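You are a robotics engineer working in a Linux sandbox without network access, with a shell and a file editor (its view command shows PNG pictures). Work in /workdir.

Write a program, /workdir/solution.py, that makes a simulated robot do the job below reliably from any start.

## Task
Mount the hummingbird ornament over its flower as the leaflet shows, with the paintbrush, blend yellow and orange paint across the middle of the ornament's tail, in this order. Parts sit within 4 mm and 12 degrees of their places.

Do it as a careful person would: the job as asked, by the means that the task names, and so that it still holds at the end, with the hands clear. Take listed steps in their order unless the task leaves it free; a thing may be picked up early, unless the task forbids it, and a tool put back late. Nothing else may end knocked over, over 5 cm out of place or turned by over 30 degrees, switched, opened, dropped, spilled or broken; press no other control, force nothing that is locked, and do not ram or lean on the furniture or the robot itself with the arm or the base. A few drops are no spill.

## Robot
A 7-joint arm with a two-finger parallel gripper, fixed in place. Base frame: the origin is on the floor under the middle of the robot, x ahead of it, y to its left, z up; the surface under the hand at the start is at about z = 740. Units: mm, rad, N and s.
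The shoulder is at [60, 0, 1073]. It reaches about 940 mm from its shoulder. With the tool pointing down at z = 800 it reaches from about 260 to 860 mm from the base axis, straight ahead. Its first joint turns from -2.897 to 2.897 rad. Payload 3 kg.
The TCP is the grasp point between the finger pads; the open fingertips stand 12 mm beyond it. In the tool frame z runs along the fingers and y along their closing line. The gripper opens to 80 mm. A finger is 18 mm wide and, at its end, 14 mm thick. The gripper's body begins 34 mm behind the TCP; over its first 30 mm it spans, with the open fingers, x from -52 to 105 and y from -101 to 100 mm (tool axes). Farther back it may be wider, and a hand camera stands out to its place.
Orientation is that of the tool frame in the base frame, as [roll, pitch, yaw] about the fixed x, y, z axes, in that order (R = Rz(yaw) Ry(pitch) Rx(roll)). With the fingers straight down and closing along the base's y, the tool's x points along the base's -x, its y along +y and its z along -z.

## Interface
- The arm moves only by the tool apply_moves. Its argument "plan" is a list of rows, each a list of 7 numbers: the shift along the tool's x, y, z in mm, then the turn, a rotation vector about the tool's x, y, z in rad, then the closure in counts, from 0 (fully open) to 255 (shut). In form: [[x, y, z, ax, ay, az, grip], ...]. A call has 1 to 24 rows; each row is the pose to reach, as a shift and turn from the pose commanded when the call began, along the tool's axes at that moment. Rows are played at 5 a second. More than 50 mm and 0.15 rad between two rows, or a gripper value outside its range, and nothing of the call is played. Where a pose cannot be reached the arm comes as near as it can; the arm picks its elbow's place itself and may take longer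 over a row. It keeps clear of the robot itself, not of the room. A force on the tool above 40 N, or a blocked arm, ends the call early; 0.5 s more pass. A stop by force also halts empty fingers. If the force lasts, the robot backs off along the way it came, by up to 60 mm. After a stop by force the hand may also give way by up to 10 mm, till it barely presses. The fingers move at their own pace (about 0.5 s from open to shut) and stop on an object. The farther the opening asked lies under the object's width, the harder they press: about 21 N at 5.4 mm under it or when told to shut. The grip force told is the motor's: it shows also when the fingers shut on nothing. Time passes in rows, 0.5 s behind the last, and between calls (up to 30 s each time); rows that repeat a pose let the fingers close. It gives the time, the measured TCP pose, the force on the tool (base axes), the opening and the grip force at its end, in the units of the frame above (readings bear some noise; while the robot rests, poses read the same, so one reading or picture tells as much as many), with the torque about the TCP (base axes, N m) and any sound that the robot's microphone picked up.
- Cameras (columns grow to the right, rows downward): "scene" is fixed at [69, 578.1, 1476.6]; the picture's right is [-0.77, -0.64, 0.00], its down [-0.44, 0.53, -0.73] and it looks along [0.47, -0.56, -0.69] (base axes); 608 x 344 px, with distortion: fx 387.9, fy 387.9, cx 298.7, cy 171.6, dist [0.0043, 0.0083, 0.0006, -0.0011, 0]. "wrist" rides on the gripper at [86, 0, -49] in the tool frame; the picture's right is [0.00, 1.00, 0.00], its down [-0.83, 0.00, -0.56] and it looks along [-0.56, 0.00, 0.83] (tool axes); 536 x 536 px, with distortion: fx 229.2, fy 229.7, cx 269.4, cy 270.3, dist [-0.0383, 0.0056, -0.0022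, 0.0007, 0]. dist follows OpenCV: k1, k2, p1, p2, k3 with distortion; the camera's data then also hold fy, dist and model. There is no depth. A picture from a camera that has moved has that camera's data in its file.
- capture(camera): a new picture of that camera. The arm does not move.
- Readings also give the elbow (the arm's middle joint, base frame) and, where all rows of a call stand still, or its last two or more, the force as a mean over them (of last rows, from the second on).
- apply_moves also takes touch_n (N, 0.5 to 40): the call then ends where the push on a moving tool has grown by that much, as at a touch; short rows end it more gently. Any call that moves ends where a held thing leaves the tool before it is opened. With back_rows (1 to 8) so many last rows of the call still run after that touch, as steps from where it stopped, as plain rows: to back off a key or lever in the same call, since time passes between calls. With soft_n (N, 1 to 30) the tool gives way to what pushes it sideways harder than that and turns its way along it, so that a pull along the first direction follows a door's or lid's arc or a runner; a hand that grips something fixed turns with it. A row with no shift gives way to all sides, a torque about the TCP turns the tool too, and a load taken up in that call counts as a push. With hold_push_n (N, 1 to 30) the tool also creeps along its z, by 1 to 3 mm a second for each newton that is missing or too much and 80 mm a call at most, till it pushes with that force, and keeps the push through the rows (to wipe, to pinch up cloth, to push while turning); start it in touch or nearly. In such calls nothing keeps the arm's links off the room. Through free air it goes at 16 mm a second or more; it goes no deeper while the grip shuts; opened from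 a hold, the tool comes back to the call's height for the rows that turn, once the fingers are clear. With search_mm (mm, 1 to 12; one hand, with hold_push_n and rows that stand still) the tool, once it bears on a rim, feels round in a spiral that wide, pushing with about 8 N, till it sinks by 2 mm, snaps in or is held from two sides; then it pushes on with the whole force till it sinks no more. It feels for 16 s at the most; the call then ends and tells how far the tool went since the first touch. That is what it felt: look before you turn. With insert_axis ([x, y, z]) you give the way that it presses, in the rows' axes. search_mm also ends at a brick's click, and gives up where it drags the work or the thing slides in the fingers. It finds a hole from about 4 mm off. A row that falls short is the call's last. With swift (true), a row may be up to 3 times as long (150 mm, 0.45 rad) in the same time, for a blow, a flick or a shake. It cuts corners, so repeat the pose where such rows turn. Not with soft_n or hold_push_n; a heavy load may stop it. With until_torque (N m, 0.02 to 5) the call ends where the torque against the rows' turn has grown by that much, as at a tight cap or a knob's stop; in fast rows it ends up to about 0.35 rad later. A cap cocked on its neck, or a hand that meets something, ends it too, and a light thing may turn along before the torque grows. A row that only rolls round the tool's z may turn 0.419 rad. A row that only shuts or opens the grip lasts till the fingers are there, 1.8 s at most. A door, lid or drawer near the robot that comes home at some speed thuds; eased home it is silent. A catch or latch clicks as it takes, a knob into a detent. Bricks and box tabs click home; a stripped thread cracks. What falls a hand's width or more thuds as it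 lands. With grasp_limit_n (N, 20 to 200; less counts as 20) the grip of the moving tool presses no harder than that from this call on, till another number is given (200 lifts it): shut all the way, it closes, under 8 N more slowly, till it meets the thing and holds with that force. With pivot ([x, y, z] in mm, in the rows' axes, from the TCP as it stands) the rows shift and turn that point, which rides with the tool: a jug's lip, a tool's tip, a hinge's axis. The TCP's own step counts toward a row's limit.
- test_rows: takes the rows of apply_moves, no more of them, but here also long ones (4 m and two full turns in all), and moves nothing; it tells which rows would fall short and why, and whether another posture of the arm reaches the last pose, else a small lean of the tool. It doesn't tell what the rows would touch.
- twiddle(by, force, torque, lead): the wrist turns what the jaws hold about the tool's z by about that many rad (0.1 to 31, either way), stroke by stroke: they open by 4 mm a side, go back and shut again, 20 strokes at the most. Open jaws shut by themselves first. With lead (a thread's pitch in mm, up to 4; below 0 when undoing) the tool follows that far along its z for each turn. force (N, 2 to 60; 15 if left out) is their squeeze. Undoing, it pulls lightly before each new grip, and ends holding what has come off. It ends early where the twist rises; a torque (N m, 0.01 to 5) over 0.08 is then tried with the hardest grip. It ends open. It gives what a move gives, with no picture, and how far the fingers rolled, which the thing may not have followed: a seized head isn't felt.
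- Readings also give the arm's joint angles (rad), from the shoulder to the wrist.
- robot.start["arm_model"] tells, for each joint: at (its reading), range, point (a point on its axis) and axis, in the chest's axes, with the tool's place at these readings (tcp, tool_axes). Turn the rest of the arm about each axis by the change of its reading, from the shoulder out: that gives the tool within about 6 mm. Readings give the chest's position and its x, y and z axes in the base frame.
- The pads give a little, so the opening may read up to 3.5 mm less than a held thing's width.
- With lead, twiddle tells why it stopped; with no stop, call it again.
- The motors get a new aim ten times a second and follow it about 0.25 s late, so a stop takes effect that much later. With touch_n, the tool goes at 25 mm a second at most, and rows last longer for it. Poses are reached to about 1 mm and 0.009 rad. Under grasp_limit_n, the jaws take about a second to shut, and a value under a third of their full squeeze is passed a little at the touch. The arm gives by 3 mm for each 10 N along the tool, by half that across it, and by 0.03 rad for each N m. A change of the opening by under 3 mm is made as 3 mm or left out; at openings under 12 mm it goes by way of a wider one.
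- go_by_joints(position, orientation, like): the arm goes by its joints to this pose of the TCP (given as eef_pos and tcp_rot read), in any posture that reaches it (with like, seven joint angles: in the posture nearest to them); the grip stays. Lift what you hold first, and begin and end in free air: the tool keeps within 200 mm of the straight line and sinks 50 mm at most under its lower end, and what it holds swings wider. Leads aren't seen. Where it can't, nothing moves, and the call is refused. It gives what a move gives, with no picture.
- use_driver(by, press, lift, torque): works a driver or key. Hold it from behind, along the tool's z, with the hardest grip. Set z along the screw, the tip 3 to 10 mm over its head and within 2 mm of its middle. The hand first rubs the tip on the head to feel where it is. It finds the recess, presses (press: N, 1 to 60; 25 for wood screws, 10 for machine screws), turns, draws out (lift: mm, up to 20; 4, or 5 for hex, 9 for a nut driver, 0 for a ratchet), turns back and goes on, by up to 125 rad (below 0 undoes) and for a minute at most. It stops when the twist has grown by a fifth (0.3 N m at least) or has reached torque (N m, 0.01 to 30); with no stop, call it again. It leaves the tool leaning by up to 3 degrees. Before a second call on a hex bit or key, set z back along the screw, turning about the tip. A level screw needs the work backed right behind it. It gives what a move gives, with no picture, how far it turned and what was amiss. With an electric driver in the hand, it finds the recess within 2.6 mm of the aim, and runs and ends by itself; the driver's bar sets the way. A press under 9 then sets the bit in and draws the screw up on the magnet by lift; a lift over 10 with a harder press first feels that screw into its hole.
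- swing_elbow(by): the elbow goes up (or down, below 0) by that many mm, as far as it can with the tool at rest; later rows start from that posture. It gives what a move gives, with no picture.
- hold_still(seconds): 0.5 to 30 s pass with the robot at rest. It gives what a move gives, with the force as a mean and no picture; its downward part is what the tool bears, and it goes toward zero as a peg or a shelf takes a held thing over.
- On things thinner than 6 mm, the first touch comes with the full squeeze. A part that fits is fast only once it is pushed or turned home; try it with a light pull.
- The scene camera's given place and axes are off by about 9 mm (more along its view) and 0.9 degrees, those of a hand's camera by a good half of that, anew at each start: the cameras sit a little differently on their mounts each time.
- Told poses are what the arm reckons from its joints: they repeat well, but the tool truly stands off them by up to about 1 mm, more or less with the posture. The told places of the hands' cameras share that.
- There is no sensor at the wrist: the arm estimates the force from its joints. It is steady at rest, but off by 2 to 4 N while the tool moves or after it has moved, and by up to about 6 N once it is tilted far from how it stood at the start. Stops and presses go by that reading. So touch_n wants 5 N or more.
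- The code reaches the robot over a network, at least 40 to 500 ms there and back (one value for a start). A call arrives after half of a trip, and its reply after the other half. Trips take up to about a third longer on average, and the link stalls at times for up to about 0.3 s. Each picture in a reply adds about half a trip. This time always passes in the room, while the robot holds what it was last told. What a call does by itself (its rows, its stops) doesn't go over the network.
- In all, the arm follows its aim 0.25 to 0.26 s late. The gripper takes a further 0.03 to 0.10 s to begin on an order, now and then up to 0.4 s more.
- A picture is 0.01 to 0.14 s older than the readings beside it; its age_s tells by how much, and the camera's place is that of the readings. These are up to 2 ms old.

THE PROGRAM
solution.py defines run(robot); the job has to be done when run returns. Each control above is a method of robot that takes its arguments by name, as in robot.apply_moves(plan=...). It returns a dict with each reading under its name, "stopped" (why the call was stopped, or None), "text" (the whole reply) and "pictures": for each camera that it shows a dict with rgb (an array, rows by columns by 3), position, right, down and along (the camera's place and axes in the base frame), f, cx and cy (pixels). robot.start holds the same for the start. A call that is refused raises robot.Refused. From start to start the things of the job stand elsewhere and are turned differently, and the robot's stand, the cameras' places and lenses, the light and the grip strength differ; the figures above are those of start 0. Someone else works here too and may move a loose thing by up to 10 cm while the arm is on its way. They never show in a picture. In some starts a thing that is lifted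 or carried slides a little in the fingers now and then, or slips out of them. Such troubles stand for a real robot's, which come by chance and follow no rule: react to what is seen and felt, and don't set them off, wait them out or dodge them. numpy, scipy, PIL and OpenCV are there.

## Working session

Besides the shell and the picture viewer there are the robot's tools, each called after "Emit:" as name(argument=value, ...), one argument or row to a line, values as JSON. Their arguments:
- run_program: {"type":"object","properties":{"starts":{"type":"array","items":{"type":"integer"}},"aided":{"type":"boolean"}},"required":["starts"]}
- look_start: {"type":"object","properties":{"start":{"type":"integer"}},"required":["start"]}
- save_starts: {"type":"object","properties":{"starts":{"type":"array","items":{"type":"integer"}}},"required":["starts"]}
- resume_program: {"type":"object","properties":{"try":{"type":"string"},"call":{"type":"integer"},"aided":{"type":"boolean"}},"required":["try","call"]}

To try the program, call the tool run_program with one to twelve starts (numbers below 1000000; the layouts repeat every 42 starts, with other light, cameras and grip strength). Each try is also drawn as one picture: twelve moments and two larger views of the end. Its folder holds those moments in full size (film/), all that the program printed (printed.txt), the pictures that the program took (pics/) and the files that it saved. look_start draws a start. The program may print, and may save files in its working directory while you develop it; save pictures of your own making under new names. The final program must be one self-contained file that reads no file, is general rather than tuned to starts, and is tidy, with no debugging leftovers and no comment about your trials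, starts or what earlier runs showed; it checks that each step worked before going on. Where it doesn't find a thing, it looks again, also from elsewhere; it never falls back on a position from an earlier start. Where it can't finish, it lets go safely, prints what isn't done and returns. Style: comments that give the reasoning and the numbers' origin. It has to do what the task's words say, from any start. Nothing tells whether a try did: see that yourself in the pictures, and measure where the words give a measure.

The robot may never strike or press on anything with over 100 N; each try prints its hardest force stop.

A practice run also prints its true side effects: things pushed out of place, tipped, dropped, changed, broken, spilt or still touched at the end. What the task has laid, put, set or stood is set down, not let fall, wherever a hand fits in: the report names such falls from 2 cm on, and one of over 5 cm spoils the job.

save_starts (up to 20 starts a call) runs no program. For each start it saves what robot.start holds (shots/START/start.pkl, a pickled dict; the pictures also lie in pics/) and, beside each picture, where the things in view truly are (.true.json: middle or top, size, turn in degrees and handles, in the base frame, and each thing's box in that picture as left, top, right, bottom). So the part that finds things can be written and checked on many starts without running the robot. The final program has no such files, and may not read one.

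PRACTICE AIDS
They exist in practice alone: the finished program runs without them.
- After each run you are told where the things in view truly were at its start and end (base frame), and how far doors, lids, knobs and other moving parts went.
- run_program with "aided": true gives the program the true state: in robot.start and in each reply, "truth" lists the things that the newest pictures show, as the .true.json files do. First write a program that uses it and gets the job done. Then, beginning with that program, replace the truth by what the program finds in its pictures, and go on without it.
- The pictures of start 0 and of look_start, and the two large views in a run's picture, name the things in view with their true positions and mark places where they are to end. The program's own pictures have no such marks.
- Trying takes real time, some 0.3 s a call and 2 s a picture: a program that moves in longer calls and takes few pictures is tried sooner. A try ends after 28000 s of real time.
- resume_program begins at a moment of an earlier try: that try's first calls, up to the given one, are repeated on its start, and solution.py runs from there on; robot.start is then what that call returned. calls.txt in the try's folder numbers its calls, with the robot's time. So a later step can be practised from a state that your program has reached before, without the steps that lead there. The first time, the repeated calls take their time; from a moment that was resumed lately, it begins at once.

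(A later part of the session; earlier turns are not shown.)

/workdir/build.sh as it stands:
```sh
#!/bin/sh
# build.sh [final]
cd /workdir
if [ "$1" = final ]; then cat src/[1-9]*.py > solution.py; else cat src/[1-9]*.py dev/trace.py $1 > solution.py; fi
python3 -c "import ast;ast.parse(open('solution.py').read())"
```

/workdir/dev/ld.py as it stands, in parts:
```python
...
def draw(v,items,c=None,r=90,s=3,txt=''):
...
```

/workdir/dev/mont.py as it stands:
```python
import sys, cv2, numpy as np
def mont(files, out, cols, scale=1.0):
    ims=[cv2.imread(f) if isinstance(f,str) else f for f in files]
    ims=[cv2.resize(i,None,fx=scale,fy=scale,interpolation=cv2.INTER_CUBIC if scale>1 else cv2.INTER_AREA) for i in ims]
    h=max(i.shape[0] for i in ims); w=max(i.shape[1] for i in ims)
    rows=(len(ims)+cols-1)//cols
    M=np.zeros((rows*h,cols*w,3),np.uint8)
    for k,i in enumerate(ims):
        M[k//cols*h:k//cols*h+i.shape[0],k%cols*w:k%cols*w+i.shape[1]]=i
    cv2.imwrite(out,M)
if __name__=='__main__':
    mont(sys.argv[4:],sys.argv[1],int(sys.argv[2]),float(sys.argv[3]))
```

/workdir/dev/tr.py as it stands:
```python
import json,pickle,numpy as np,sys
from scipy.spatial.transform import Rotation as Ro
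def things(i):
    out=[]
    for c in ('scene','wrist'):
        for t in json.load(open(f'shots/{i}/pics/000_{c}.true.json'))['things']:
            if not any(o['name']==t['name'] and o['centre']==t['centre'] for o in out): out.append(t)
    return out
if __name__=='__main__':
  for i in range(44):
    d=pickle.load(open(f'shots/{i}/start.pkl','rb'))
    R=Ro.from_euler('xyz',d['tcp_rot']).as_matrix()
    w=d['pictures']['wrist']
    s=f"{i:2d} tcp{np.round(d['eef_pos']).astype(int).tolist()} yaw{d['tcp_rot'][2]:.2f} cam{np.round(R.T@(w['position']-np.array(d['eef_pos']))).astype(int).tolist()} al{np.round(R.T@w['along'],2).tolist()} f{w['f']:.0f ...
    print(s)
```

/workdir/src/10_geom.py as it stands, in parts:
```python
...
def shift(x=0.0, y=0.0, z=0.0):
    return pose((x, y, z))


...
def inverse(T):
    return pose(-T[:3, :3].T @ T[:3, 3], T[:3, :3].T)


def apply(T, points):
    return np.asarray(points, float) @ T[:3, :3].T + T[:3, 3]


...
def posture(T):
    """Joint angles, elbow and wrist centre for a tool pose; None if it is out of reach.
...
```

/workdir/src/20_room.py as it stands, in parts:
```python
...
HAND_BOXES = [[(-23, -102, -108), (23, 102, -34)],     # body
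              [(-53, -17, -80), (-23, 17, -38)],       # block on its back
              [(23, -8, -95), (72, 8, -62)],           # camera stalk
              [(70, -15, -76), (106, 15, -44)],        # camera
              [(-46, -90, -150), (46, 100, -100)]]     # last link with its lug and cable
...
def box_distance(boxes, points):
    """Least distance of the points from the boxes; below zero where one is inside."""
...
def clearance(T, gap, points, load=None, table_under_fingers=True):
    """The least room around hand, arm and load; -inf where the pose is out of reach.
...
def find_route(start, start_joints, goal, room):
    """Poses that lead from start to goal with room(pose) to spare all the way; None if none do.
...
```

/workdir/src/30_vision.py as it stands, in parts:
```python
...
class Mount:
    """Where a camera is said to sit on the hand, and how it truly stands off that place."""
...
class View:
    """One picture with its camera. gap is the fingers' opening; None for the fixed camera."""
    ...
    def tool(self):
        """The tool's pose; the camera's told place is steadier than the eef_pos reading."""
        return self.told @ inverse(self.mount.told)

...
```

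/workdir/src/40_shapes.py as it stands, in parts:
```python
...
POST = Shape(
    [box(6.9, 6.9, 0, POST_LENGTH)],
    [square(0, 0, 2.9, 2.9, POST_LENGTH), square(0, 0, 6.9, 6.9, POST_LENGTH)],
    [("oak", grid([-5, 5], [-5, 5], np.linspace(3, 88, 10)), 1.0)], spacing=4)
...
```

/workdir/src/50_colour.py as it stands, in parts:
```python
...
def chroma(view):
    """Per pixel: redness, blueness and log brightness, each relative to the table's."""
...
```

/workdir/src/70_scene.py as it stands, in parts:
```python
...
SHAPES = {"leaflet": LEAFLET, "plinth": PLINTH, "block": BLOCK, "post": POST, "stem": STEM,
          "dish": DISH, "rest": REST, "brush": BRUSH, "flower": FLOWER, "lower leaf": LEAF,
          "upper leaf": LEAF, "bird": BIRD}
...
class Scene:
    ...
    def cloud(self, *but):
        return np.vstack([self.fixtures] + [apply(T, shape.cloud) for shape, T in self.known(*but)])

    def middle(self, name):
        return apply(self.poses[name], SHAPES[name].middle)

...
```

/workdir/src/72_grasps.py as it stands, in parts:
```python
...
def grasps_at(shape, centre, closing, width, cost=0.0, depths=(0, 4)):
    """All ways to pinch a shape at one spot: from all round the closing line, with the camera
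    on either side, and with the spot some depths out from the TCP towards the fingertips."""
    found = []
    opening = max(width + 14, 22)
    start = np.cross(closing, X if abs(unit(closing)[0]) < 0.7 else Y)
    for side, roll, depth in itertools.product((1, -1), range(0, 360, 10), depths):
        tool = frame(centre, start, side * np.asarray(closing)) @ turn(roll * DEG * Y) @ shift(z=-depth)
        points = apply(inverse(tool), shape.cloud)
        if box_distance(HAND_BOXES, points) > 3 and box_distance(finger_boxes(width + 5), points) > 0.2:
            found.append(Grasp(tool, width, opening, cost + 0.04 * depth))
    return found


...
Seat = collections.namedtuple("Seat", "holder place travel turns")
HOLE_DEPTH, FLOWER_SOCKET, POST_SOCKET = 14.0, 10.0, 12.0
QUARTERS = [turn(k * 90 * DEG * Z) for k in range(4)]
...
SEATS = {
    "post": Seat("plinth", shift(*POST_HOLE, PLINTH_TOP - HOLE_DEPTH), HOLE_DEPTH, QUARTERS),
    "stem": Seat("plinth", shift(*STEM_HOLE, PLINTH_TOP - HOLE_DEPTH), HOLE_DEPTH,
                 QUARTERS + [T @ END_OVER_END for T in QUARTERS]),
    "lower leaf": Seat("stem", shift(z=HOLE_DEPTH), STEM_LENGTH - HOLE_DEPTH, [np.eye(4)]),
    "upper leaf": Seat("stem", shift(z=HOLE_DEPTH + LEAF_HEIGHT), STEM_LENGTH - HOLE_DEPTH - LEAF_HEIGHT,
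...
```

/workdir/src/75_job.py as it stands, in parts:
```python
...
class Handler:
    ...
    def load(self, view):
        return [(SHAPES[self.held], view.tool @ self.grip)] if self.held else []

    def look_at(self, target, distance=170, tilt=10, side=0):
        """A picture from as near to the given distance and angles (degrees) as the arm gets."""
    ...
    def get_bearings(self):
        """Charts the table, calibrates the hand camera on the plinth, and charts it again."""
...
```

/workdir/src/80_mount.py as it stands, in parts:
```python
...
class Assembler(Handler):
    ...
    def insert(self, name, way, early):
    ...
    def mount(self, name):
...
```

Emit:
run_program(
  starts=[13],
  aided=true,
)

```text
start 13: the program crashed; ended at 120 s after 68 calls; force stops 0; side effects: none; picture: runs/010_start13/film.png
truly, at the start (base frame, mm): slate plinth middle [496.0, 158.0, 750.0], turned 52.0 degrees; oak post middle [716.0, 258.0, 789.0], turned -100.0 degrees; flower stem middle [707.0, 209.0, 778.0], turned -100.0 degrees; clay leaf middle [527.0, 325.0, 746.0], turned 68.0 degrees; clay leaf middle [634.0, 40.0, 746.0], turned 9.0 degrees; clay flower middle [767.0, 65.0, 755.0], turned -55.0 degrees; hummingbird ornament middle [876.0, 385.0, 758.0], turned 27.0 degrees; paintbrush middle [542.0, -115.0, 745.0], turned -79.0 degrees; paint dish middle [707.0, -82.0, 745.0], turned -16.0 degrees; drying block middle [720.0, 283.0, 749.0], turned -100.0 degrees
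truly, at the end (base frame, mm): slate plinth middle [496.0, 158.0, 750.0], turned 52.0 degrees; oak post middle [470.0, 134.0, 789.0], turned -38.0 degrees; flower stem middle [521.0, 178.0, 778.0], turned -38.0 degrees; clay leaf middle [601.0, 359.0, 746.0], turned 70.0 degrees; clay leaf middle [634.0, 40.0, 746.0], turned 9.0 degrees; clay flower middle [767.0, 65.0, 755.0], turned -55.0 degrees; hummingbird ornament middle [876.0, 385.0, 758.0], turned 27.0 degrees; paintbrush middle [542.0, -115.0, 745.0], turned -79.0 degrees; drying block middle [720.0, 283.0, 749.0], turned -100.0 degrees; paint dish middle [707.0, -82.0, 745.0], turned -16.0 degrees
 0.96 [-0.25, -0.26, 0.0] [0.0, 0.0, -0.1]
    #41 14 {'touch_n': 6} -> z835.9 gap14.0 F[-1.5, 0.1, 0.4] stopped in row 12: the force on the tool changed by as much as was asked; the commanded po
    over seat 12.3
    #42 3 {'hold_push_n': 8, 'search_mm': 4} -> z821.4 gap14.0 F[-0.2, 1.4, -0.8] stopped in row 3: it sank and bears again, or is held from two sides; the commanded pose i | time_s: 80.5
    over seat -2.2
    #43 1 {'touch_n': 7} -> z821.4 gap14.0 F[-1.1, 1.3, 2.5] 
    let go #43 [470.8, 134.8, 743.8]
found stem p19 [707.0, 208.0, 778.0] tilt 0 truth d[0.1, -0.7, -0.0] yaw-100.0 tilt0 z[744.0, 812.0]
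  take stem #47 at [0.0, 0.0, 60.0] z [0.0, -0.17, -0.98] y [-1.0, 0.0, 0.0]
    #51 13 {'touch_n': 8} -> z803.8 gap22.0 F[-0.1, 0.7, -0.6] 
    #53 1 {'grasp_limit_n': 25.0} -> z804.1 gap8.0 F[-0.1, 0.5, -0.3] 
    grip p22 [-0.09, -0.06, 0.13] [0.2, -0.5, 0.0] truth d[0.7, -0.7, -0.3] yaw-99.0 tilt0 z[786.0, 854.0]
  insert stem #55 early 0
    grip p23 [-0.35, -0.09, -0.19] [0.1, 0.4, -0.0] truth d[0.6, -0.5, 0.6] yaw-37.0 tilt1 z[782.0, 850.0]
    holder 0.94 [-0.64, 0.02, 0.0] [0.0, 0.0, -0.1]
    grip p24 [-0.27, -0.05, 0.08] [-0.1, 0.4, -0.0] truth d[0.8, 0.4, -0.1] yaw-38.0 tilt0 z[772.0, 840.0]
    holder 0.97 [0.25, 0.13, 0.0] [0.0, 0.0, 0.0]
    #60 14 {'touch_n': 6} -> z814.4 gap8.0 F[-0.4, 2.1, 0.0] 
    over seat 8.3
    #61 8 {'touch_n': 7} -> z804.3 gap8.0 F[-0.7, 0.0, -0.2] stopped in row 8: the force on the tool changed by as much as was asked; the commanded pos
    let go #61 [521.1, 177.8, 744.2]
found lower leaf p25 [527.0, 323.0, 746.0] tilt 0 truth d[-0.2, -2.1, 0.5] yaw68.0 tilt0 z[740.0, 753.0]
  take lower leaf #65 at [3.2, 0.0, 16.9] z [-0.34, 0.0, -0.94] y [0.0, 1.0, 0.0]
pictures 27 real 213 robot 119.7
Traceback (most recent call last):
  File "solution.py", line 1542, in run
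    try: _run(Spy(robot))
         ~~~~^^^^^^^^^^^^
  File "solution.py", line 1491, in run
    job.mount(name)
    ~~~~~~~~~^^^^^^
  File "solution.py", line 1481, in mount
    self.take(name, grasp)
    ~~~~~~~~~^^^^^^^^^^^^^
  File "solution.py", line 1519, in g
    r=f(self,*a,**k)
  File "solution.py", line 1325, in take
    raise Setback(f"the {name} is not where it was")
<run_path>.Setback: the lower leaf is not where it was
```

```bash
cd /workdir && head -14 runs/010_start13/printed.txt | cut -c1-220; wc -l src/*.py; grep -n "search_mm" runs/010_start13/calls.txt | cut -c1-600; cat > dev/v3.py <<'E'
exec(open('/workdir/dev/ld.py').read())
# v3 run idx,idx,... [radius scale cols]: logged pictures with the overlay of what the program believed just after each
def load2(run):
    L=pickle.load(open('runs/'+run+'/log.pkl','rb')); V=[]
    for k,l in enumerate(L):
        n=L[min(k+1,len(L)-1)]; m=Mount(L[-1]['told']); m.error=L[-1]['error']; m.calibrated=True; m.table_colour=V[0].mount.table_colour if V else None
        v=View(l['pic'],m,l['last']['finger_gap']); v.tag=l['tag']; v.truth=l.get('truth'); v.last=l['last']; v.l=l; v.n=n
        if not V: chroma(v)
        V.append(v)
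    return V
if __name__=='__main__':
    V=load2(sys.argv[1]); ims=[]; r=int(sys.argv[3]) if len(sys.argv)>3 else 200; s=float(sys.argv[4]) if len(sys.argv)>4 else 1.2
    for k in sys.argv[2].split(','):
        raw=k.endswith('r'); k=int(k.rstrip('r')); v=V[k]
        n=v.n if v.n['held']==v.l['held'] else v.l
        items=[(SHAPES[a],T) for a,T in n['poses'].items() if a!='leaflet' and apply(inverse(v.camera),T[:3,3])[2]>30]
        if n['held']: items=[(SHAPES[n['held']],v.tool@n['grip'])]+items
        ims.append(draw(v,[] if raw else items,c=(268,int(sys.argv[6]) if len(sys.argv)>6 else 300),r=r,s=s,txt=f'{k} {v.tag}'))
    mont(ims,'dev/a.png',int(sys.argv[5]) if len(sys.argv)>5 else 3,1)
E
python3 dev/v3.py 010_start13 14,16,18,18r,24,26 150 1.7
```

```text
bearings 13 cam [2.25, -1.41, 5.48] [0.5, 0.1, 0.2] missing []
found post p13 [716.0, 258.0, 789.0] tilt 0 truth d[0.2, -0.3, -0.0] yaw-100.0 tilt0 z[744.0, 834.0]
  take post #28 at [0.0, 0.0, 78.0] z [0.0, -0.17, -0.98] y [-1.0, 0.0, 0.0]
    #32 13 {'touch_n': 8} -> z821.9 gap27.6 F[0.7, 1.0, -0.9] 
    #34 1 {'grasp_limit_n': 25.0} -> z821.9 gap14.0 F[0.9, 1.1, -0.5] 
    grip p16 [-0.27, -0.17, -0.57] [-0.1, 1.5, -0.0] truth d[0.8, -0.1, 0.2] yaw-100.0 tilt0 z[786.0, 876.0]
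  insert post #36 early 0
    grip p17 [-0.38, -0.12, 0.06] [0.1, -0.7, -0.3] truth d[0.7, 0.2, 0.1] yaw-38.0 tilt2 z[781.0, 871.0]
    holder 0.93 [0.78, 0.46, 0.0] [0.0, 0.0, 0.2]
    grip p18 [0.03, -0.04, 0.0] [-0.0, -0.0, -0.2] truth d[0.3, 0.2, 0.5] yaw-38.0 tilt1 z[772.0, 863.0]
    holder 0.96 [-0.25, -0.26, 0.0] [0.0, 0.0, -0.1]
    #41 14 {'touch_n': 6} -> z835.9 gap14.0 F[-1.5, 0.1, 0.4] stopped in row 12: the force on the tool changed by as much as was asked; the commanded po
    over seat 12.3
    #42 3 {'hold_push_n': 8, 'search_mm': 4} -> z821.4 gap14.0 F[-0.2, 1.4, -0.8] stopped in row 3: it sank and bears again, or is held from two sides; the commanded pose i | time_s: 80.5
  148 src/10_geom.py
  122 src/20_room.py
  227 src/30_vision.py
  174 src/40_shapes.py
  211 src/50_colour.py
   97 src/60_arm.py
  117 src/70_scene.py
   87 src/72_grasps.py
  208 src/75_job.py
   93 src/80_mount.py
    8 src/90_run.py
 1492 total
```

View /workdir/dev/a.png

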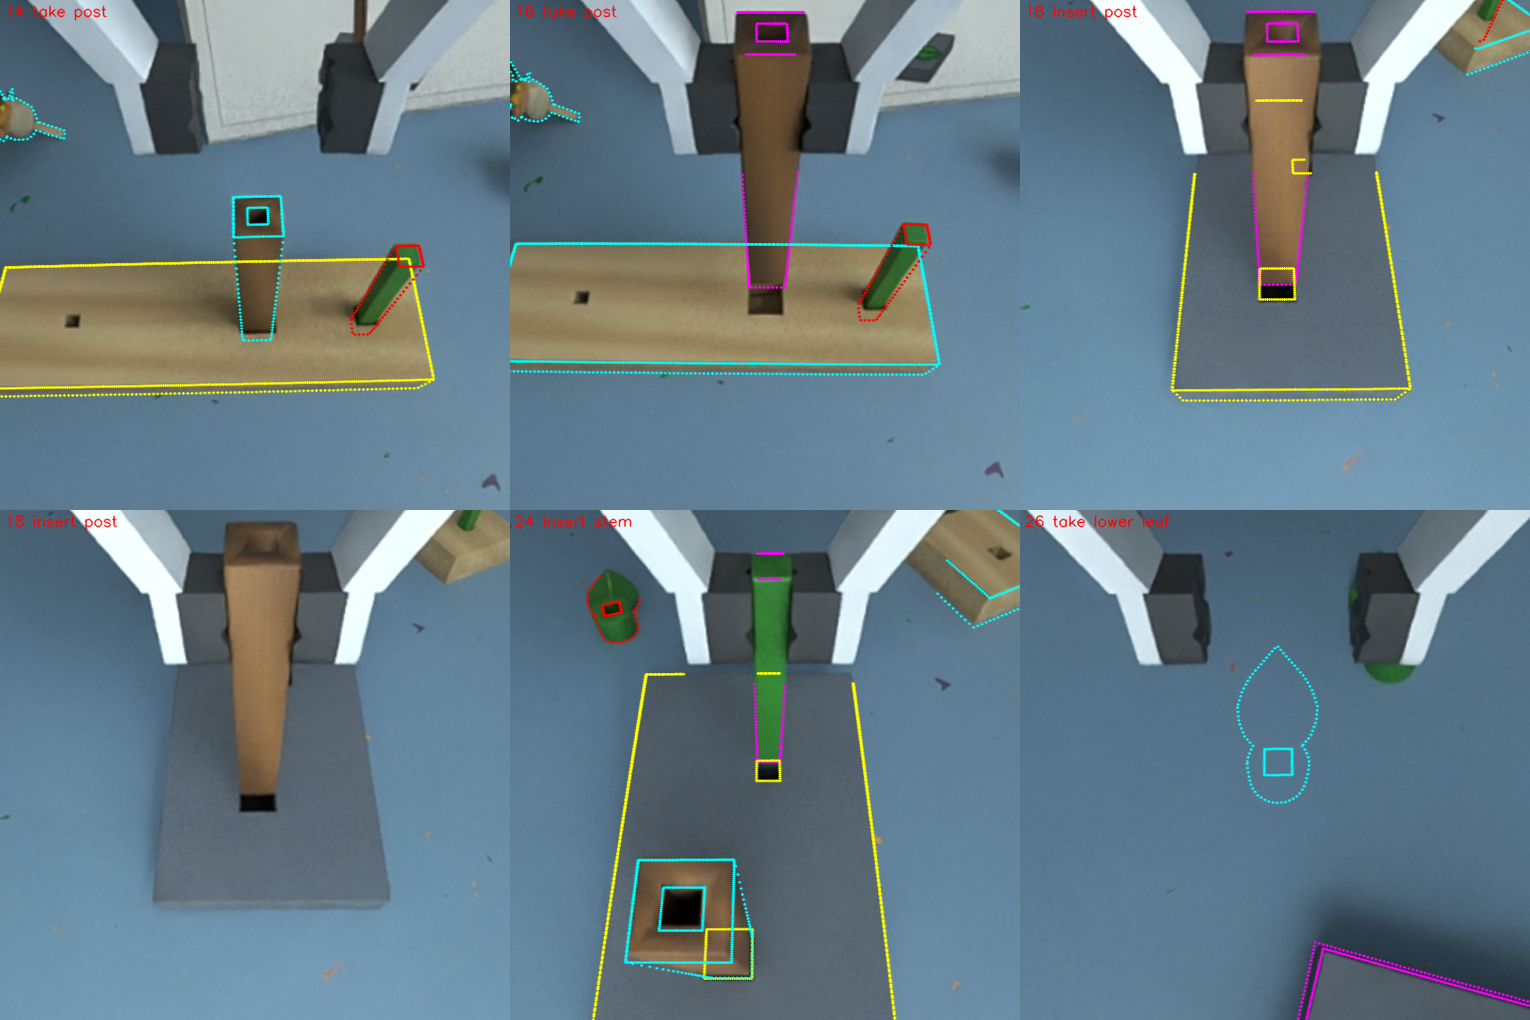

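```bash
cd /workdir && sed -i 's/HOLE_DEPTH, FLOWER_SOCKET, POST_SOCKET = 14.0/HOLE_DEPTH, FLOWER_SOCKET, POST_SOCKET = 16.0/' src/72_grasps.py && sed -i 's/opening = max(width + 14, 22)/opening = max(width + 10, 18)/' src/72_grasps.py && cat > src/90_run.py <<'E'


def run(robot):
    job = Assembler(robot)
    job.get_bearings()
    for name in SEATS:
        for _ in range(3):
            try:
                job.mount(name)
                break
            except Setback as why:
                print(why)
                if job.held:
                    return
    job.look_at(job.scene.middle("plinth") + 60 * Z, 200, 50)
E
./build.sh; python3 - <<'E'
import sys; sys.path.insert(0,'dev')
from tr import things
import numpy as np
for i in range(42):
    T={t['name']:t for t in things(i)}
    s=''
    for n in ('slate plinth','hummingbird ornament'):
        t=T.get(n)
        if t: c=np.array(t['centre'])-[60,0,0]; az=np.degrees(np.arctan2(c[1],c[0])); s+=f" {n[:1]} r{np.hypot(*c[:2]):.0f} y{(t['yaw']-az+180)%360-180:.0f}"+(f" t{t['tilt']}" if n[0]=='h' else '')
    print(i,s,end=' |' if i%3<2 else '\n')
E
```

```text
0  s r560 y-93 h r328 y171 t51 |1  s r518 y-68 h r712 y110 t51 |2  s r513 y-8 h r858 y121 t51
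3  s r544 y92 h r524 y-31 t51 |4  s r444 y-138 h r869 y-86 t51 |5  s r540 y-103 h r769 y22 t51
6  s r585 y22 h r761 y-128 t51 |7  s r603 y74 h r795 y-6 t0 |8  s r423 y158 h r446 y103 t51
9  s r448 y64 h r800 y107 t51 |10  s r513 y-20 h r635 y135 t51 |11  s r682 y-172 h r569 y-23 t51
12  s r615 y-99 h r793 y-175 t13 |13  s r464 y32 h r902 y2 t51 |14  s r511 y119 h r689 y-33 t51
15  s r439 y156 h r698 y-79 t51 |16  s r647 y65 h r710 y60 t51 |17  s r371 y155 h r626 y-126 t0
18  s r447 y-62 h r667 y109 t51 |19  s r543 y-115 h r830 y-38 t51 |20  s r597 y175 h r592 y148 t51
21  s r664 y32 h r552 y136 t51 |22  s r575 y104 h r756 y101 t51 |23  s r407 y37 h r579 y133 t51
24  s r769 y27 h r763 y115 t39 |25  s r415 y165 h r552 y-8 t51 |26  s r564 y-100 h r450 y-39 t51
27  s r701 y52 h r861 y66 t39 |28  s r377 y-104 h r698 y9 t51 |29  s r611 y-19 h r684 y6 t51
30  s r597 y-18 h r838 y-14 t51 |31  s r562 y-3 h r776 y-26 t0 |32  s r658 y90 h r481 y57 t51
33  s r644 y-27 h r854 y-139 t51 |34  s r580 y-21 h r429 y16 t51 |35  s r564 y-104 h r372 y-94 t51
36  s r423 y75 h r770 y-112 t51 |37  s r431 y96 h r420 y74 t51 |38  s r519 y169 h r815 y-57 t51
39  s r560 y-131 h r798 y-128 t60 |40  s r634 y11 h r665 y102 t51 |41  s r509 y179 h r756 y-155 t51
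```

Emit:
run_program(
  starts=[0],
  aided=true,
)

```text
start 0: the program ran to its end; ended at 295 s after 141 calls; force stops 1, the hardest at 65 N; side effects: none; picture: runs/011_start0/film.png
truly, at the start (base frame, mm): slate plinth middle [620.0, 14.0, 750.0], turned -92.0 degrees; oak post middle [649.0, 235.0, 789.0], turned -70.0 degrees; flower stem middle [666.0, 188.0, 778.0], turned -70.0 degrees; clay leaf middle [510.0, 130.0, 746.0], turned 104.0 degrees; clay leaf middle [369.0, 218.0, 746.0], turned -167.0 degrees; clay flower middle [505.0, 429.0, 755.0], turned 115.0 degrees; hummingbird ornament middle [388.0, 13.0, 758.0], turned 173.0 degrees; paintbrush middle [610.0, -210.0, 753.0], turned -146.0 degrees; paint dish middle [588.0, -168.0, 745.0], turned 4.0 degrees; brush rest middle [570.0, -280.0, 750.0], turned 0.0 degrees
truly, at the end (base frame, mm): slate plinth middle [620.0, 15.0, 750.0], turned -92.0 degrees; oak post middle [626.0, 50.0, 789.0], turned -91.0 degrees; flower stem middle [604.0, -60.0, 764.0], turned 152.0 degrees; clay leaf middle [510.0, 130.0, 746.0], turned 104.0 degrees; clay leaf middle [613.0, -17.0, 772.0], turned -98.0 degrees; clay flower middle [522.0, -2.0, 755.0], turned 37.0 degrees; hummingbird ornament middle [628.0, 41.0, 849.0], turned -91.0 degrees; paintbrush middle [610.0, -210.0, 753.0], turned -146.0 degrees; paint dish middle [588.0, -168.0, 745.0], turned 4.0 degrees; leaflet middle [848.0, 136.0, 873.0], turned -93.0 degrees; drying block middle [640.0, 258.0, 749.0], turned -70.0 degrees; brush rest middle [570.0, -280.0, 750.0], turned 0.0 degrees
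, 746.0] tilt 0 truth d[0.3, -0.4, 0.5] yaw104.0 tilt0 z[740.0, 753.0]
no way to hold the upper leaf
found flower p34 [505.0, 430.0, 755.0] tilt 0 truth d[-0.3, 0.9, 0.4] yaw115.0 tilt0 z[740.0, 770.0]
  take flower #99 at [0.0, 0.0, 27.0] z [-0.07, 0.16, -0.98] y [0.92, 0.38, 0.0]
    #103 12 {'touch_n': 8} -> z766.0 gap53.6 F[-0.1, 1.2, -1.4] 
    #105 1 {'grasp_limit_n': 25.0} -> z766.4 gap41.4 F[-0.5, 0.1, -1.5] 
    grip p37 [-0.1, 0.46, -0.07] [0.0, -0.4, -0.0] truth d[0.6, 1.0, 1.1] yaw115.0 tilt0 z[782.0, 812.0]
  insert flower #107 early 0
    grip p38 [0.08, 0.15, -0.02] [-0.1, -0.1, -0.1] truth d[-0.3, 1.9, 0.6] yaw133.0 tilt2 z[833.0, 865.0]
    holder 0.35 [1.25, 0.21, 0.04] [-0.5, 0.0, 0.5]
    grip p39 [0.04, 0.02, -0.04] [-0.0, 0.1, -0.1] truth d[-0.4, 2.0, 0.9] yaw133.0 tilt2 z[822.0, 854.0]
    holder 0.30 [0.44, 0.27, 0.02] [0.0, 0.5, -0.1]
    grip p40 [0.04, 0.01, -0.04] [-0.0, 0.1, -0.0] truth d[-0.2, 1.5, 1.2] yaw134.0 tilt2 z[822.0, 854.0]
    holder 0.42 [-0.06, 0.06, -0.0] [0.0, 0.0, 0.1]
    #115 14 {'touch_n': 6} -> z832.0 gap41.4 F[1.1, 1.0, -0.1] 
    over seat 4.2
    #116 5 {'touch_n': 7} -> z825.4 gap41.4 F[-1.1, 0.2, -0.4] 
    let go #116 [610.5, -20.8, 799.5]
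found bird p42 [387.0, 14.0, 758.0] tilt 51 truth d[-1.3, 1.1, 0.1] yaw173.0 tilt51 z[685.0, 830.0]
  take bird #122 at [4.0, -23.0, 48.5] z [0.77, 0.48, -0.42] y [-0.0, -0.66, -0.75]
    #126 12 {'touch_n': 8} -> z785.0 gap18.2 F[-0.2, 1.6, -0.7] 
    #128 1 {'grasp_limit_n': 25.0} -> z785.1 gap3.4 F[-0.2, 1.4, -0.8] 
    grip p45 [-0.11, 0.07, -0.15] [-1.2, -1.1, 1.0] truth d[0.7, 0.2, 0.6] yaw172.0 tilt51 z[728.0, 873.0]
  insert bird #130 early 0
    grip p46 [-0.3, 0.01, 0.57] [-0.5, -0.2, -0.7] truth d[0.7, 0.7, -0.6] yaw-92.0 tilt1 z[854.0, 923.0]
    holder 0.87 [-2.18, -0.37, 0.0] [0.1, -0.1, 0.6]
    grip p47 [0.06, -0.04, 0.36] [-0.0, -0.6, -0.1] truth d[0.4, 1.0, -0.4] yaw-91.0 tilt1 z[845.0, 914.0]
    holder 0.90 [0.1, -0.09, -0.0] [-0.3, -0.1, 0.7]
    #135 14 {'touch_n': 6} -> z881.7 gap3.4 F[0.1, -0.4, 0.8] stopped in row 12: the force on the tool changed by as much as was asked; the commanded po
    over seat 11.0
    #136 3 {'hold_push_n': 8, 'search_mm': 4} -> z864.2 gap3.4 F[1.9, -1.1, 1.5] stopped in row 3: it sank and bears again, or is held from two sides; the commanded pose i | time_s: 284.4
    over seat -6.5
    #137 3 {'touch_n': 7} -> z866.8 gap3.4 F[1.8, -0.7, -1.3] 
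    let go #137 [627.3, 49.8, 818.1]
pictures 49 real 478 robot 294.3
```

```bash
cd /workdir && sed -n '1,75p' runs/011_start0/printed.txt | cut -c1-200
```

```text
bearings 13 cam [0.74, 3.2, -3.32] [0.6, 0.5, 0.4] missing ['brush']
found post p13 [649.0, 236.0, 789.0] tilt 0 truth d[0.0, 1.1, -0.0] yaw-70.0 tilt0 z[744.0, 834.0]
  take post #29 at [0.0, 0.0, 78.0] z [0.0, -0.0, -1.0] y [1.0, 0.0, 0.0]
    #33 go_by_joints {} -> z868.0 gap23.9 F[-0.4, 1.4, -1.3] 
    #35 13 {'touch_n': 8} -> z821.2 gap23.9 F[-0.9, 0.9, 0.2] 
    #37 1 {'grasp_limit_n': 25.0} -> z821.5 gap14.1 F[-1.2, 0.8, 0.4] 
    grip p16 [-0.39, 0.45, 0.38] [0.2, 0.8, 0.1] truth d[-1.3, 0.5, -0.3] yaw-70.0 tilt0 z[787.0, 877.0]
  insert post #39 early 0
    grip p17 [-0.28, 0.03, 0.15] [-0.1, 0.3, 0.1] truth d[-2.0, 0.8, -0.5] yaw-92.0 tilt1 z[782.0, 872.0]
    holder 0.99 [0.07, -0.42, 0.0] [0.0, 0.0, -0.1]
    grip p18 [-0.17, 0.01, 0.09] [0.0, 0.1, 0.2] truth d[-2.0, 1.1, -0.8] yaw-92.0 tilt1 z[771.0, 862.0]
    holder 0.97 [-0.06, -0.19, 0.0] [0.0, 0.0, -0.0]
    #44 14 {'touch_n': 6} -> z832.3 gap14.1 F[-0.4, 0.5, -0.8] 
    over seat 10.2
    #45 9 {'touch_n': 7} -> z821.8 gap14.1 F[-1.5, 0.1, 3.9] 
    let go #45 [624.5, 48.5, 743.7]
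found stem p19 [666.0, 189.0, 778.0] tilt 0 truth d[0.2, 1.2, -0.0] yaw-70.0 tilt0 z[744.0, 812.0]
  take stem #50 at [0.0, 0.0, 60.0] z [-0.17, 0.0, -0.98] y [0.0, 1.0, 0.0]
    #53 go_by_joints {} -> z847.8 gap17.9 F[-0.7, 0.5, -2.1] 
    #55 13 {'touch_n': 8} -> z802.7 gap17.9 F[2.3, -0.2, 1.6] 
    #57 1 {'grasp_limit_n': 25.0} -> z803.3 gap8.0 F[1.2, -0.3, 1.4] 
    grip p22 [0.12, 0.18, 0.88] [-0.3, -1.5, -0.0] truth d[-0.9, 2.2, -1.3] yaw-70.0 tilt4 z[786.0, 855.0]
  insert stem #59 early 0
    grip p23 [-0.05, 0.07, 0.23] [0.1, -0.5, 0.0] truth d[-0.4, 1.9, -1.0] yaw-92.0 tilt5 z[783.0, 851.0]
    holder 0.90 [0.36, 0.88, 0.0] [0.0, 0.0, -0.0]
    grip p24 [0.0, 0.06, 0.07] [0.1, 0.3, 0.0] truth d[-0.0, 1.8, -1.5] yaw-92.0 tilt6 z[772.0, 841.0]
    holder 0.87 [0.3, -0.11, 0.0] [0.0, 0.0, 0.0]
    #64 14 {'touch_n': 6} -> z818.4 gap8.0 F[-0.8, -0.6, 2.6] stopped in row 13: the force on the tool changed by as much as was asked; the commanded po
    over seat 14.2
    #65 3 {'hold_push_n': 8, 'search_mm': 4} -> z815.6 gap0.0 F[-0.3, 0.7, -0.1] stopped in row 3: the held thing left the tool; the commanded pose is now the measured one | time_s: 139.9
    over seat 11.4
    #66 10 {'touch_n': 7} -> z801.2 gap0.0 F[0.2, -1.0, 0.1] 
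    let go #66 [613.6, -17.6, 741.0]
found lower leaf p25 [370.0, 220.0, 746.0] tilt 0 truth d[0.8, 1.9, 0.5] yaw-167.0 tilt0 z[740.0, 753.0]
  take lower leaf #70 at [-1.6, 0.0, 17.4] z [0.17, 0.0, -0.98] y [0.0, 1.0, 0.0]
    #75 13 {'touch_n': 8} -> z756.5 gap30.0 F[0.6, -0.3, 0.3] 
    #77 1 {'grasp_limit_n': 25.0} -> z756.6 gap15.6 F[0.5, -0.3, 0.1] 
    grip p28 [-0.1, 0.42, -0.41] [-0.1, -0.2, -0.0] truth d[-0.7, -0.1, 1.0] yaw-167.0 tilt0 z[782.0, 795.0]
  insert lower leaf #79 early 8
    grip p29 [-14.68, -0.02, 14.43] [-3.1, 20.2, 3.6] truth d[-0.6, -12.4, -13.8] yaw-92.0 tilt8 z[826.0, 847.0]
    holder 0.41 [-0.28, 0.42, 0.0] [-0.1, 2.1, -0.0]
    grip p30 [0.01, -0.01, 0.01] [0.1, -0.1, -0.0] truth d[-0.6, -16.2, -9.5] yaw-89.0 tilt11 z[827.0, 852.0]
    holder 0.45 [-0.64, -0.32, -0.02] [-0.0, -0.1, -0.2]
    grip p31 [0.03, -0.01, 0.04] [0.1, -0.1, -0.0] truth d[-0.8, -16.1, -9.2] yaw-89.0 tilt10 z[826.0, 850.0]
    holder 0.46 [0.28, -0.12, 0.01] [-0.0, -0.1, 0.0]
    #88 14 {'touch_n': 6} -> z828.0 gap15.6 F[-0.5, 0.9, -1.0] 
    over seat 45.6
    #89 24 {'touch_n': 7} -> z793.9 gap15.6 F[0.1, -1.1, -1.7] 
    #90 2 {'touch_n': 7} -> z792.5 gap15.6 F[-0.9, -2.1, 3.6] 
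    let go #90 [611.5, -18.6, 770.0]
    #93 24 {} -> z837.1 gap29.6 F[0.2, -2.4, 2.4] stopped in row 7: the force on the tool passed its limit at 65 N (the readings are from af
the arm was stopped on its way
found upper leaf p32 [510.0, 130.0, 746.0] tilt 0 truth d[0.5, -0.0, 0.5] yaw104.0 tilt0 z[740.0, 753.0]
no way to hold the upper leaf
found upper leaf p33 [510.0, 130.0, 746.0] tilt 0 truth d[0.3, -0.4, 0.5] yaw104.0 tilt0 z[740.0, 753.0]
no way to hold the upper leaf
found flower p34 [505.0, 430.0, 755.0] tilt 0 truth d[-0.3, 0.9, 0.4] yaw115.0 tilt0 z[740.0, 770.0]
  take flower #99 at [0.0, 0.0, 27.0] z [-0.07, 0.16, -0.98] y [0.92, 0.38, 0.0]
    #103 12 {'touch_n': 8} -> z766.0 gap53.6 F[-0.1, 1.2, -1.4] 
    #105 1 {'grasp_limit_n': 25.0} -> z766.4 gap41.4 F[-0.5, 0.1, -1.5] 
    grip p37 [-0.1, 0.46, -0.07] [0.0, -0.4, -0.0] truth d[0.6, 1.0, 1.1] yaw115.0 tilt0 z[782.0, 812.0]
  insert flower #107 early 0
    grip p38 [0.08, 0.15, -0.02] [-0.1, -0.1, -0.1] truth d[-0.3, 1.9, 0.6] yaw133.0 tilt2 z[833.0, 865.0]
    holder 0.35 [1.25, 0.21, 0.04] [-0.5, 0.0, 0.5]
    grip p39 [0.04, 0.02, -0.04] [-0.0, 0.1, -0.1] truth d[-0.4, 2.0, 0.9] yaw133.0 tilt2 z[822.0, 854.0]
    holder 0.30 [0.44, 0.27, 0.02] [0.0, 0.5, -0.1]
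    grip p40 [0.04, 0.01, -0.04] [-0.0, 0.1, -0.0] truth d[-0.2, 1.5, 1.2] yaw134.0 tilt2 z[822.0, 854.0]
    holder 0.42 [-0.06, 0.06, -0.0] [0.0, 0.0, 0.1]
    #115 14 {'touch_n': 6} -> z832.0 gap41.4 F[1.1, 1.0, -0.1] 
    over seat 4.2
    #116 5 {'touch_n': 7} -> z825.4 gap41.4 F[-1.1, 0.2, -0.4] 
    let go #116 [610.5, -20.8, 799.5]
found bird p42 [387.0, 14.0, 758.0] tilt 51 truth d[-1.3, 1.1, 0.1] yaw173.0 tilt51 z[685.0, 830.0]
  take bird #122 at [4.0, -23.0, 48.5] z [0.77, 0.48, -0.42] y [-0.0, -0.66, -0.75]
    #126 12 {'touch_n': 8} -> z785.0 gap18.2 F[-0.2, 1.6, -0.7] 
```

View /workdir/runs/011_start0/film.png

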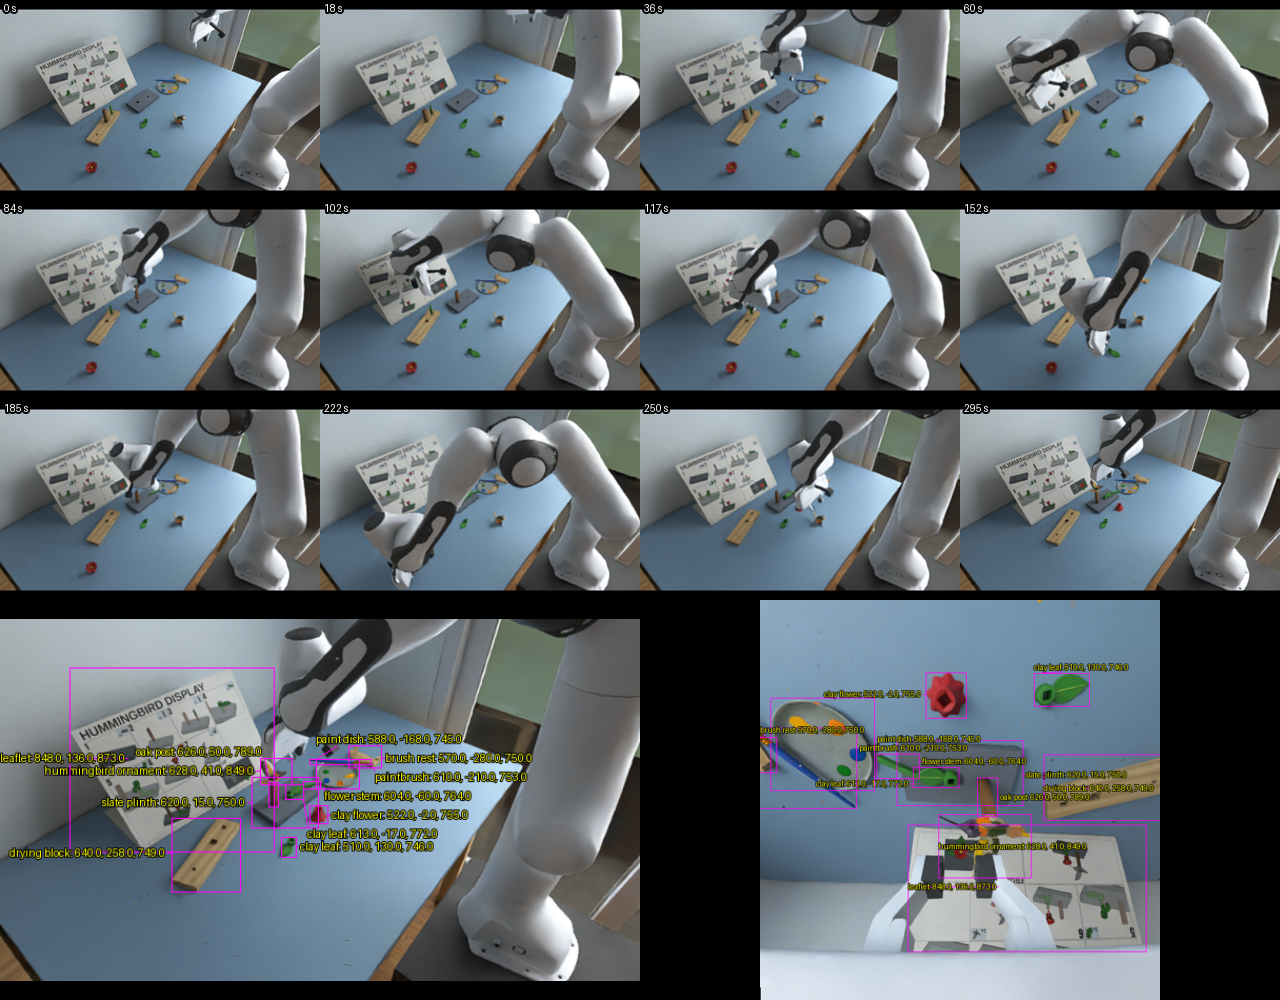

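```bash
cd /workdir && python3 dev/v3.py 011_start0 20,21,22,24,27,28,29,31 150 1.4 4 310; grep -E "^ *(9[0-4])\b" runs/011_start0/calls.txt | cut -c1-900
```

```text
90 197.2 s apply_moves
91 198.8 s apply_moves
92 201.1 s apply_moves
93 203.3 s apply_moves
94 208.8 s apply_moves
```

View /workdir/dev/a.png

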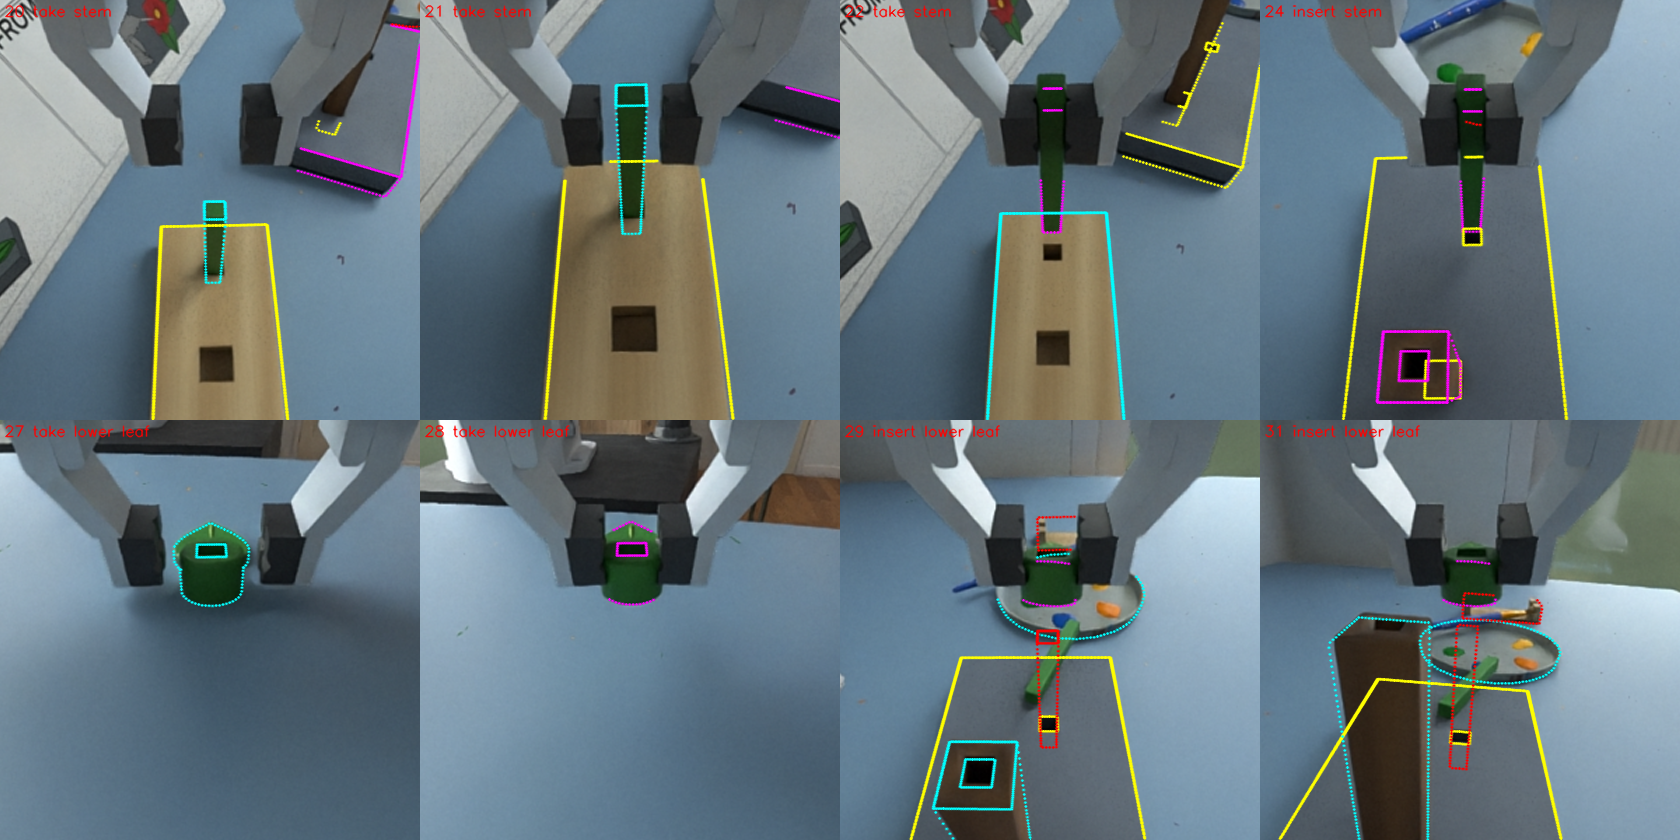

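```bash
cd /workdir && cat > dev/r1.py <<'E'
exec(open('/workdir/dev/v3.py').read().split("if __name__")[0])
V=load2('011_start0'); v=V[31]; print(v.last['joint angles'],v.last['elbow'],posture(v.tool)[:2]); print(V[32].last['joint angles'])
T=v.tool.copy(); T[2,3]=792.5; T=T@shift(z=-45); print(T)
S=Scene((69,578,1477)); S.poses=dict(V[32].l['poses']); pts=S.cloud()
room=lambda T: clearance(T,30,pts)
post=apply(S.poses['post'],POST.cloud)
print('at release',box_distance(HAND_BOXES,apply(inverse(T@shift(z=45)),post)),'after',room(T))
R=find_route(T,posture(T)[0],V[32].tool,room)
for k,P in enumerate(R[:12]):
    q,e,w=posture(P); print(k,P[:3,3].round(),P[:3,2].round(2),round(room(P),1),{n:round(clearance(P,30,apply(S.poses[n],SHAPES[n].cloud))) for n in ('post','leaflet','stem','block')},q.round(2))
E
python3 dev/r1.py; ls runs/011_start0/film
```

```text
00_0s.png
01_18s.png
02_36s.png
03_60s.png
04_84s.png
05_102s.png
06_117s.png
07_152s.png
08_185s.png
09_222s.png
10_250s.png
11_295s.pngTraceback (most recent call last):
  File "/workdir/dev/r1.py", line 2, in <module>
    V=load2('011_start0'); v=V[31]; print(v.last['joint angles'],v.last['elbow'],posture(v.tool)[:2]); print(V[32].last['joint angles'])
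                                                                                 ~~~~~~~~~~~~~~~^^^^
TypeError: 'NoneType' object is not subscriptable
```

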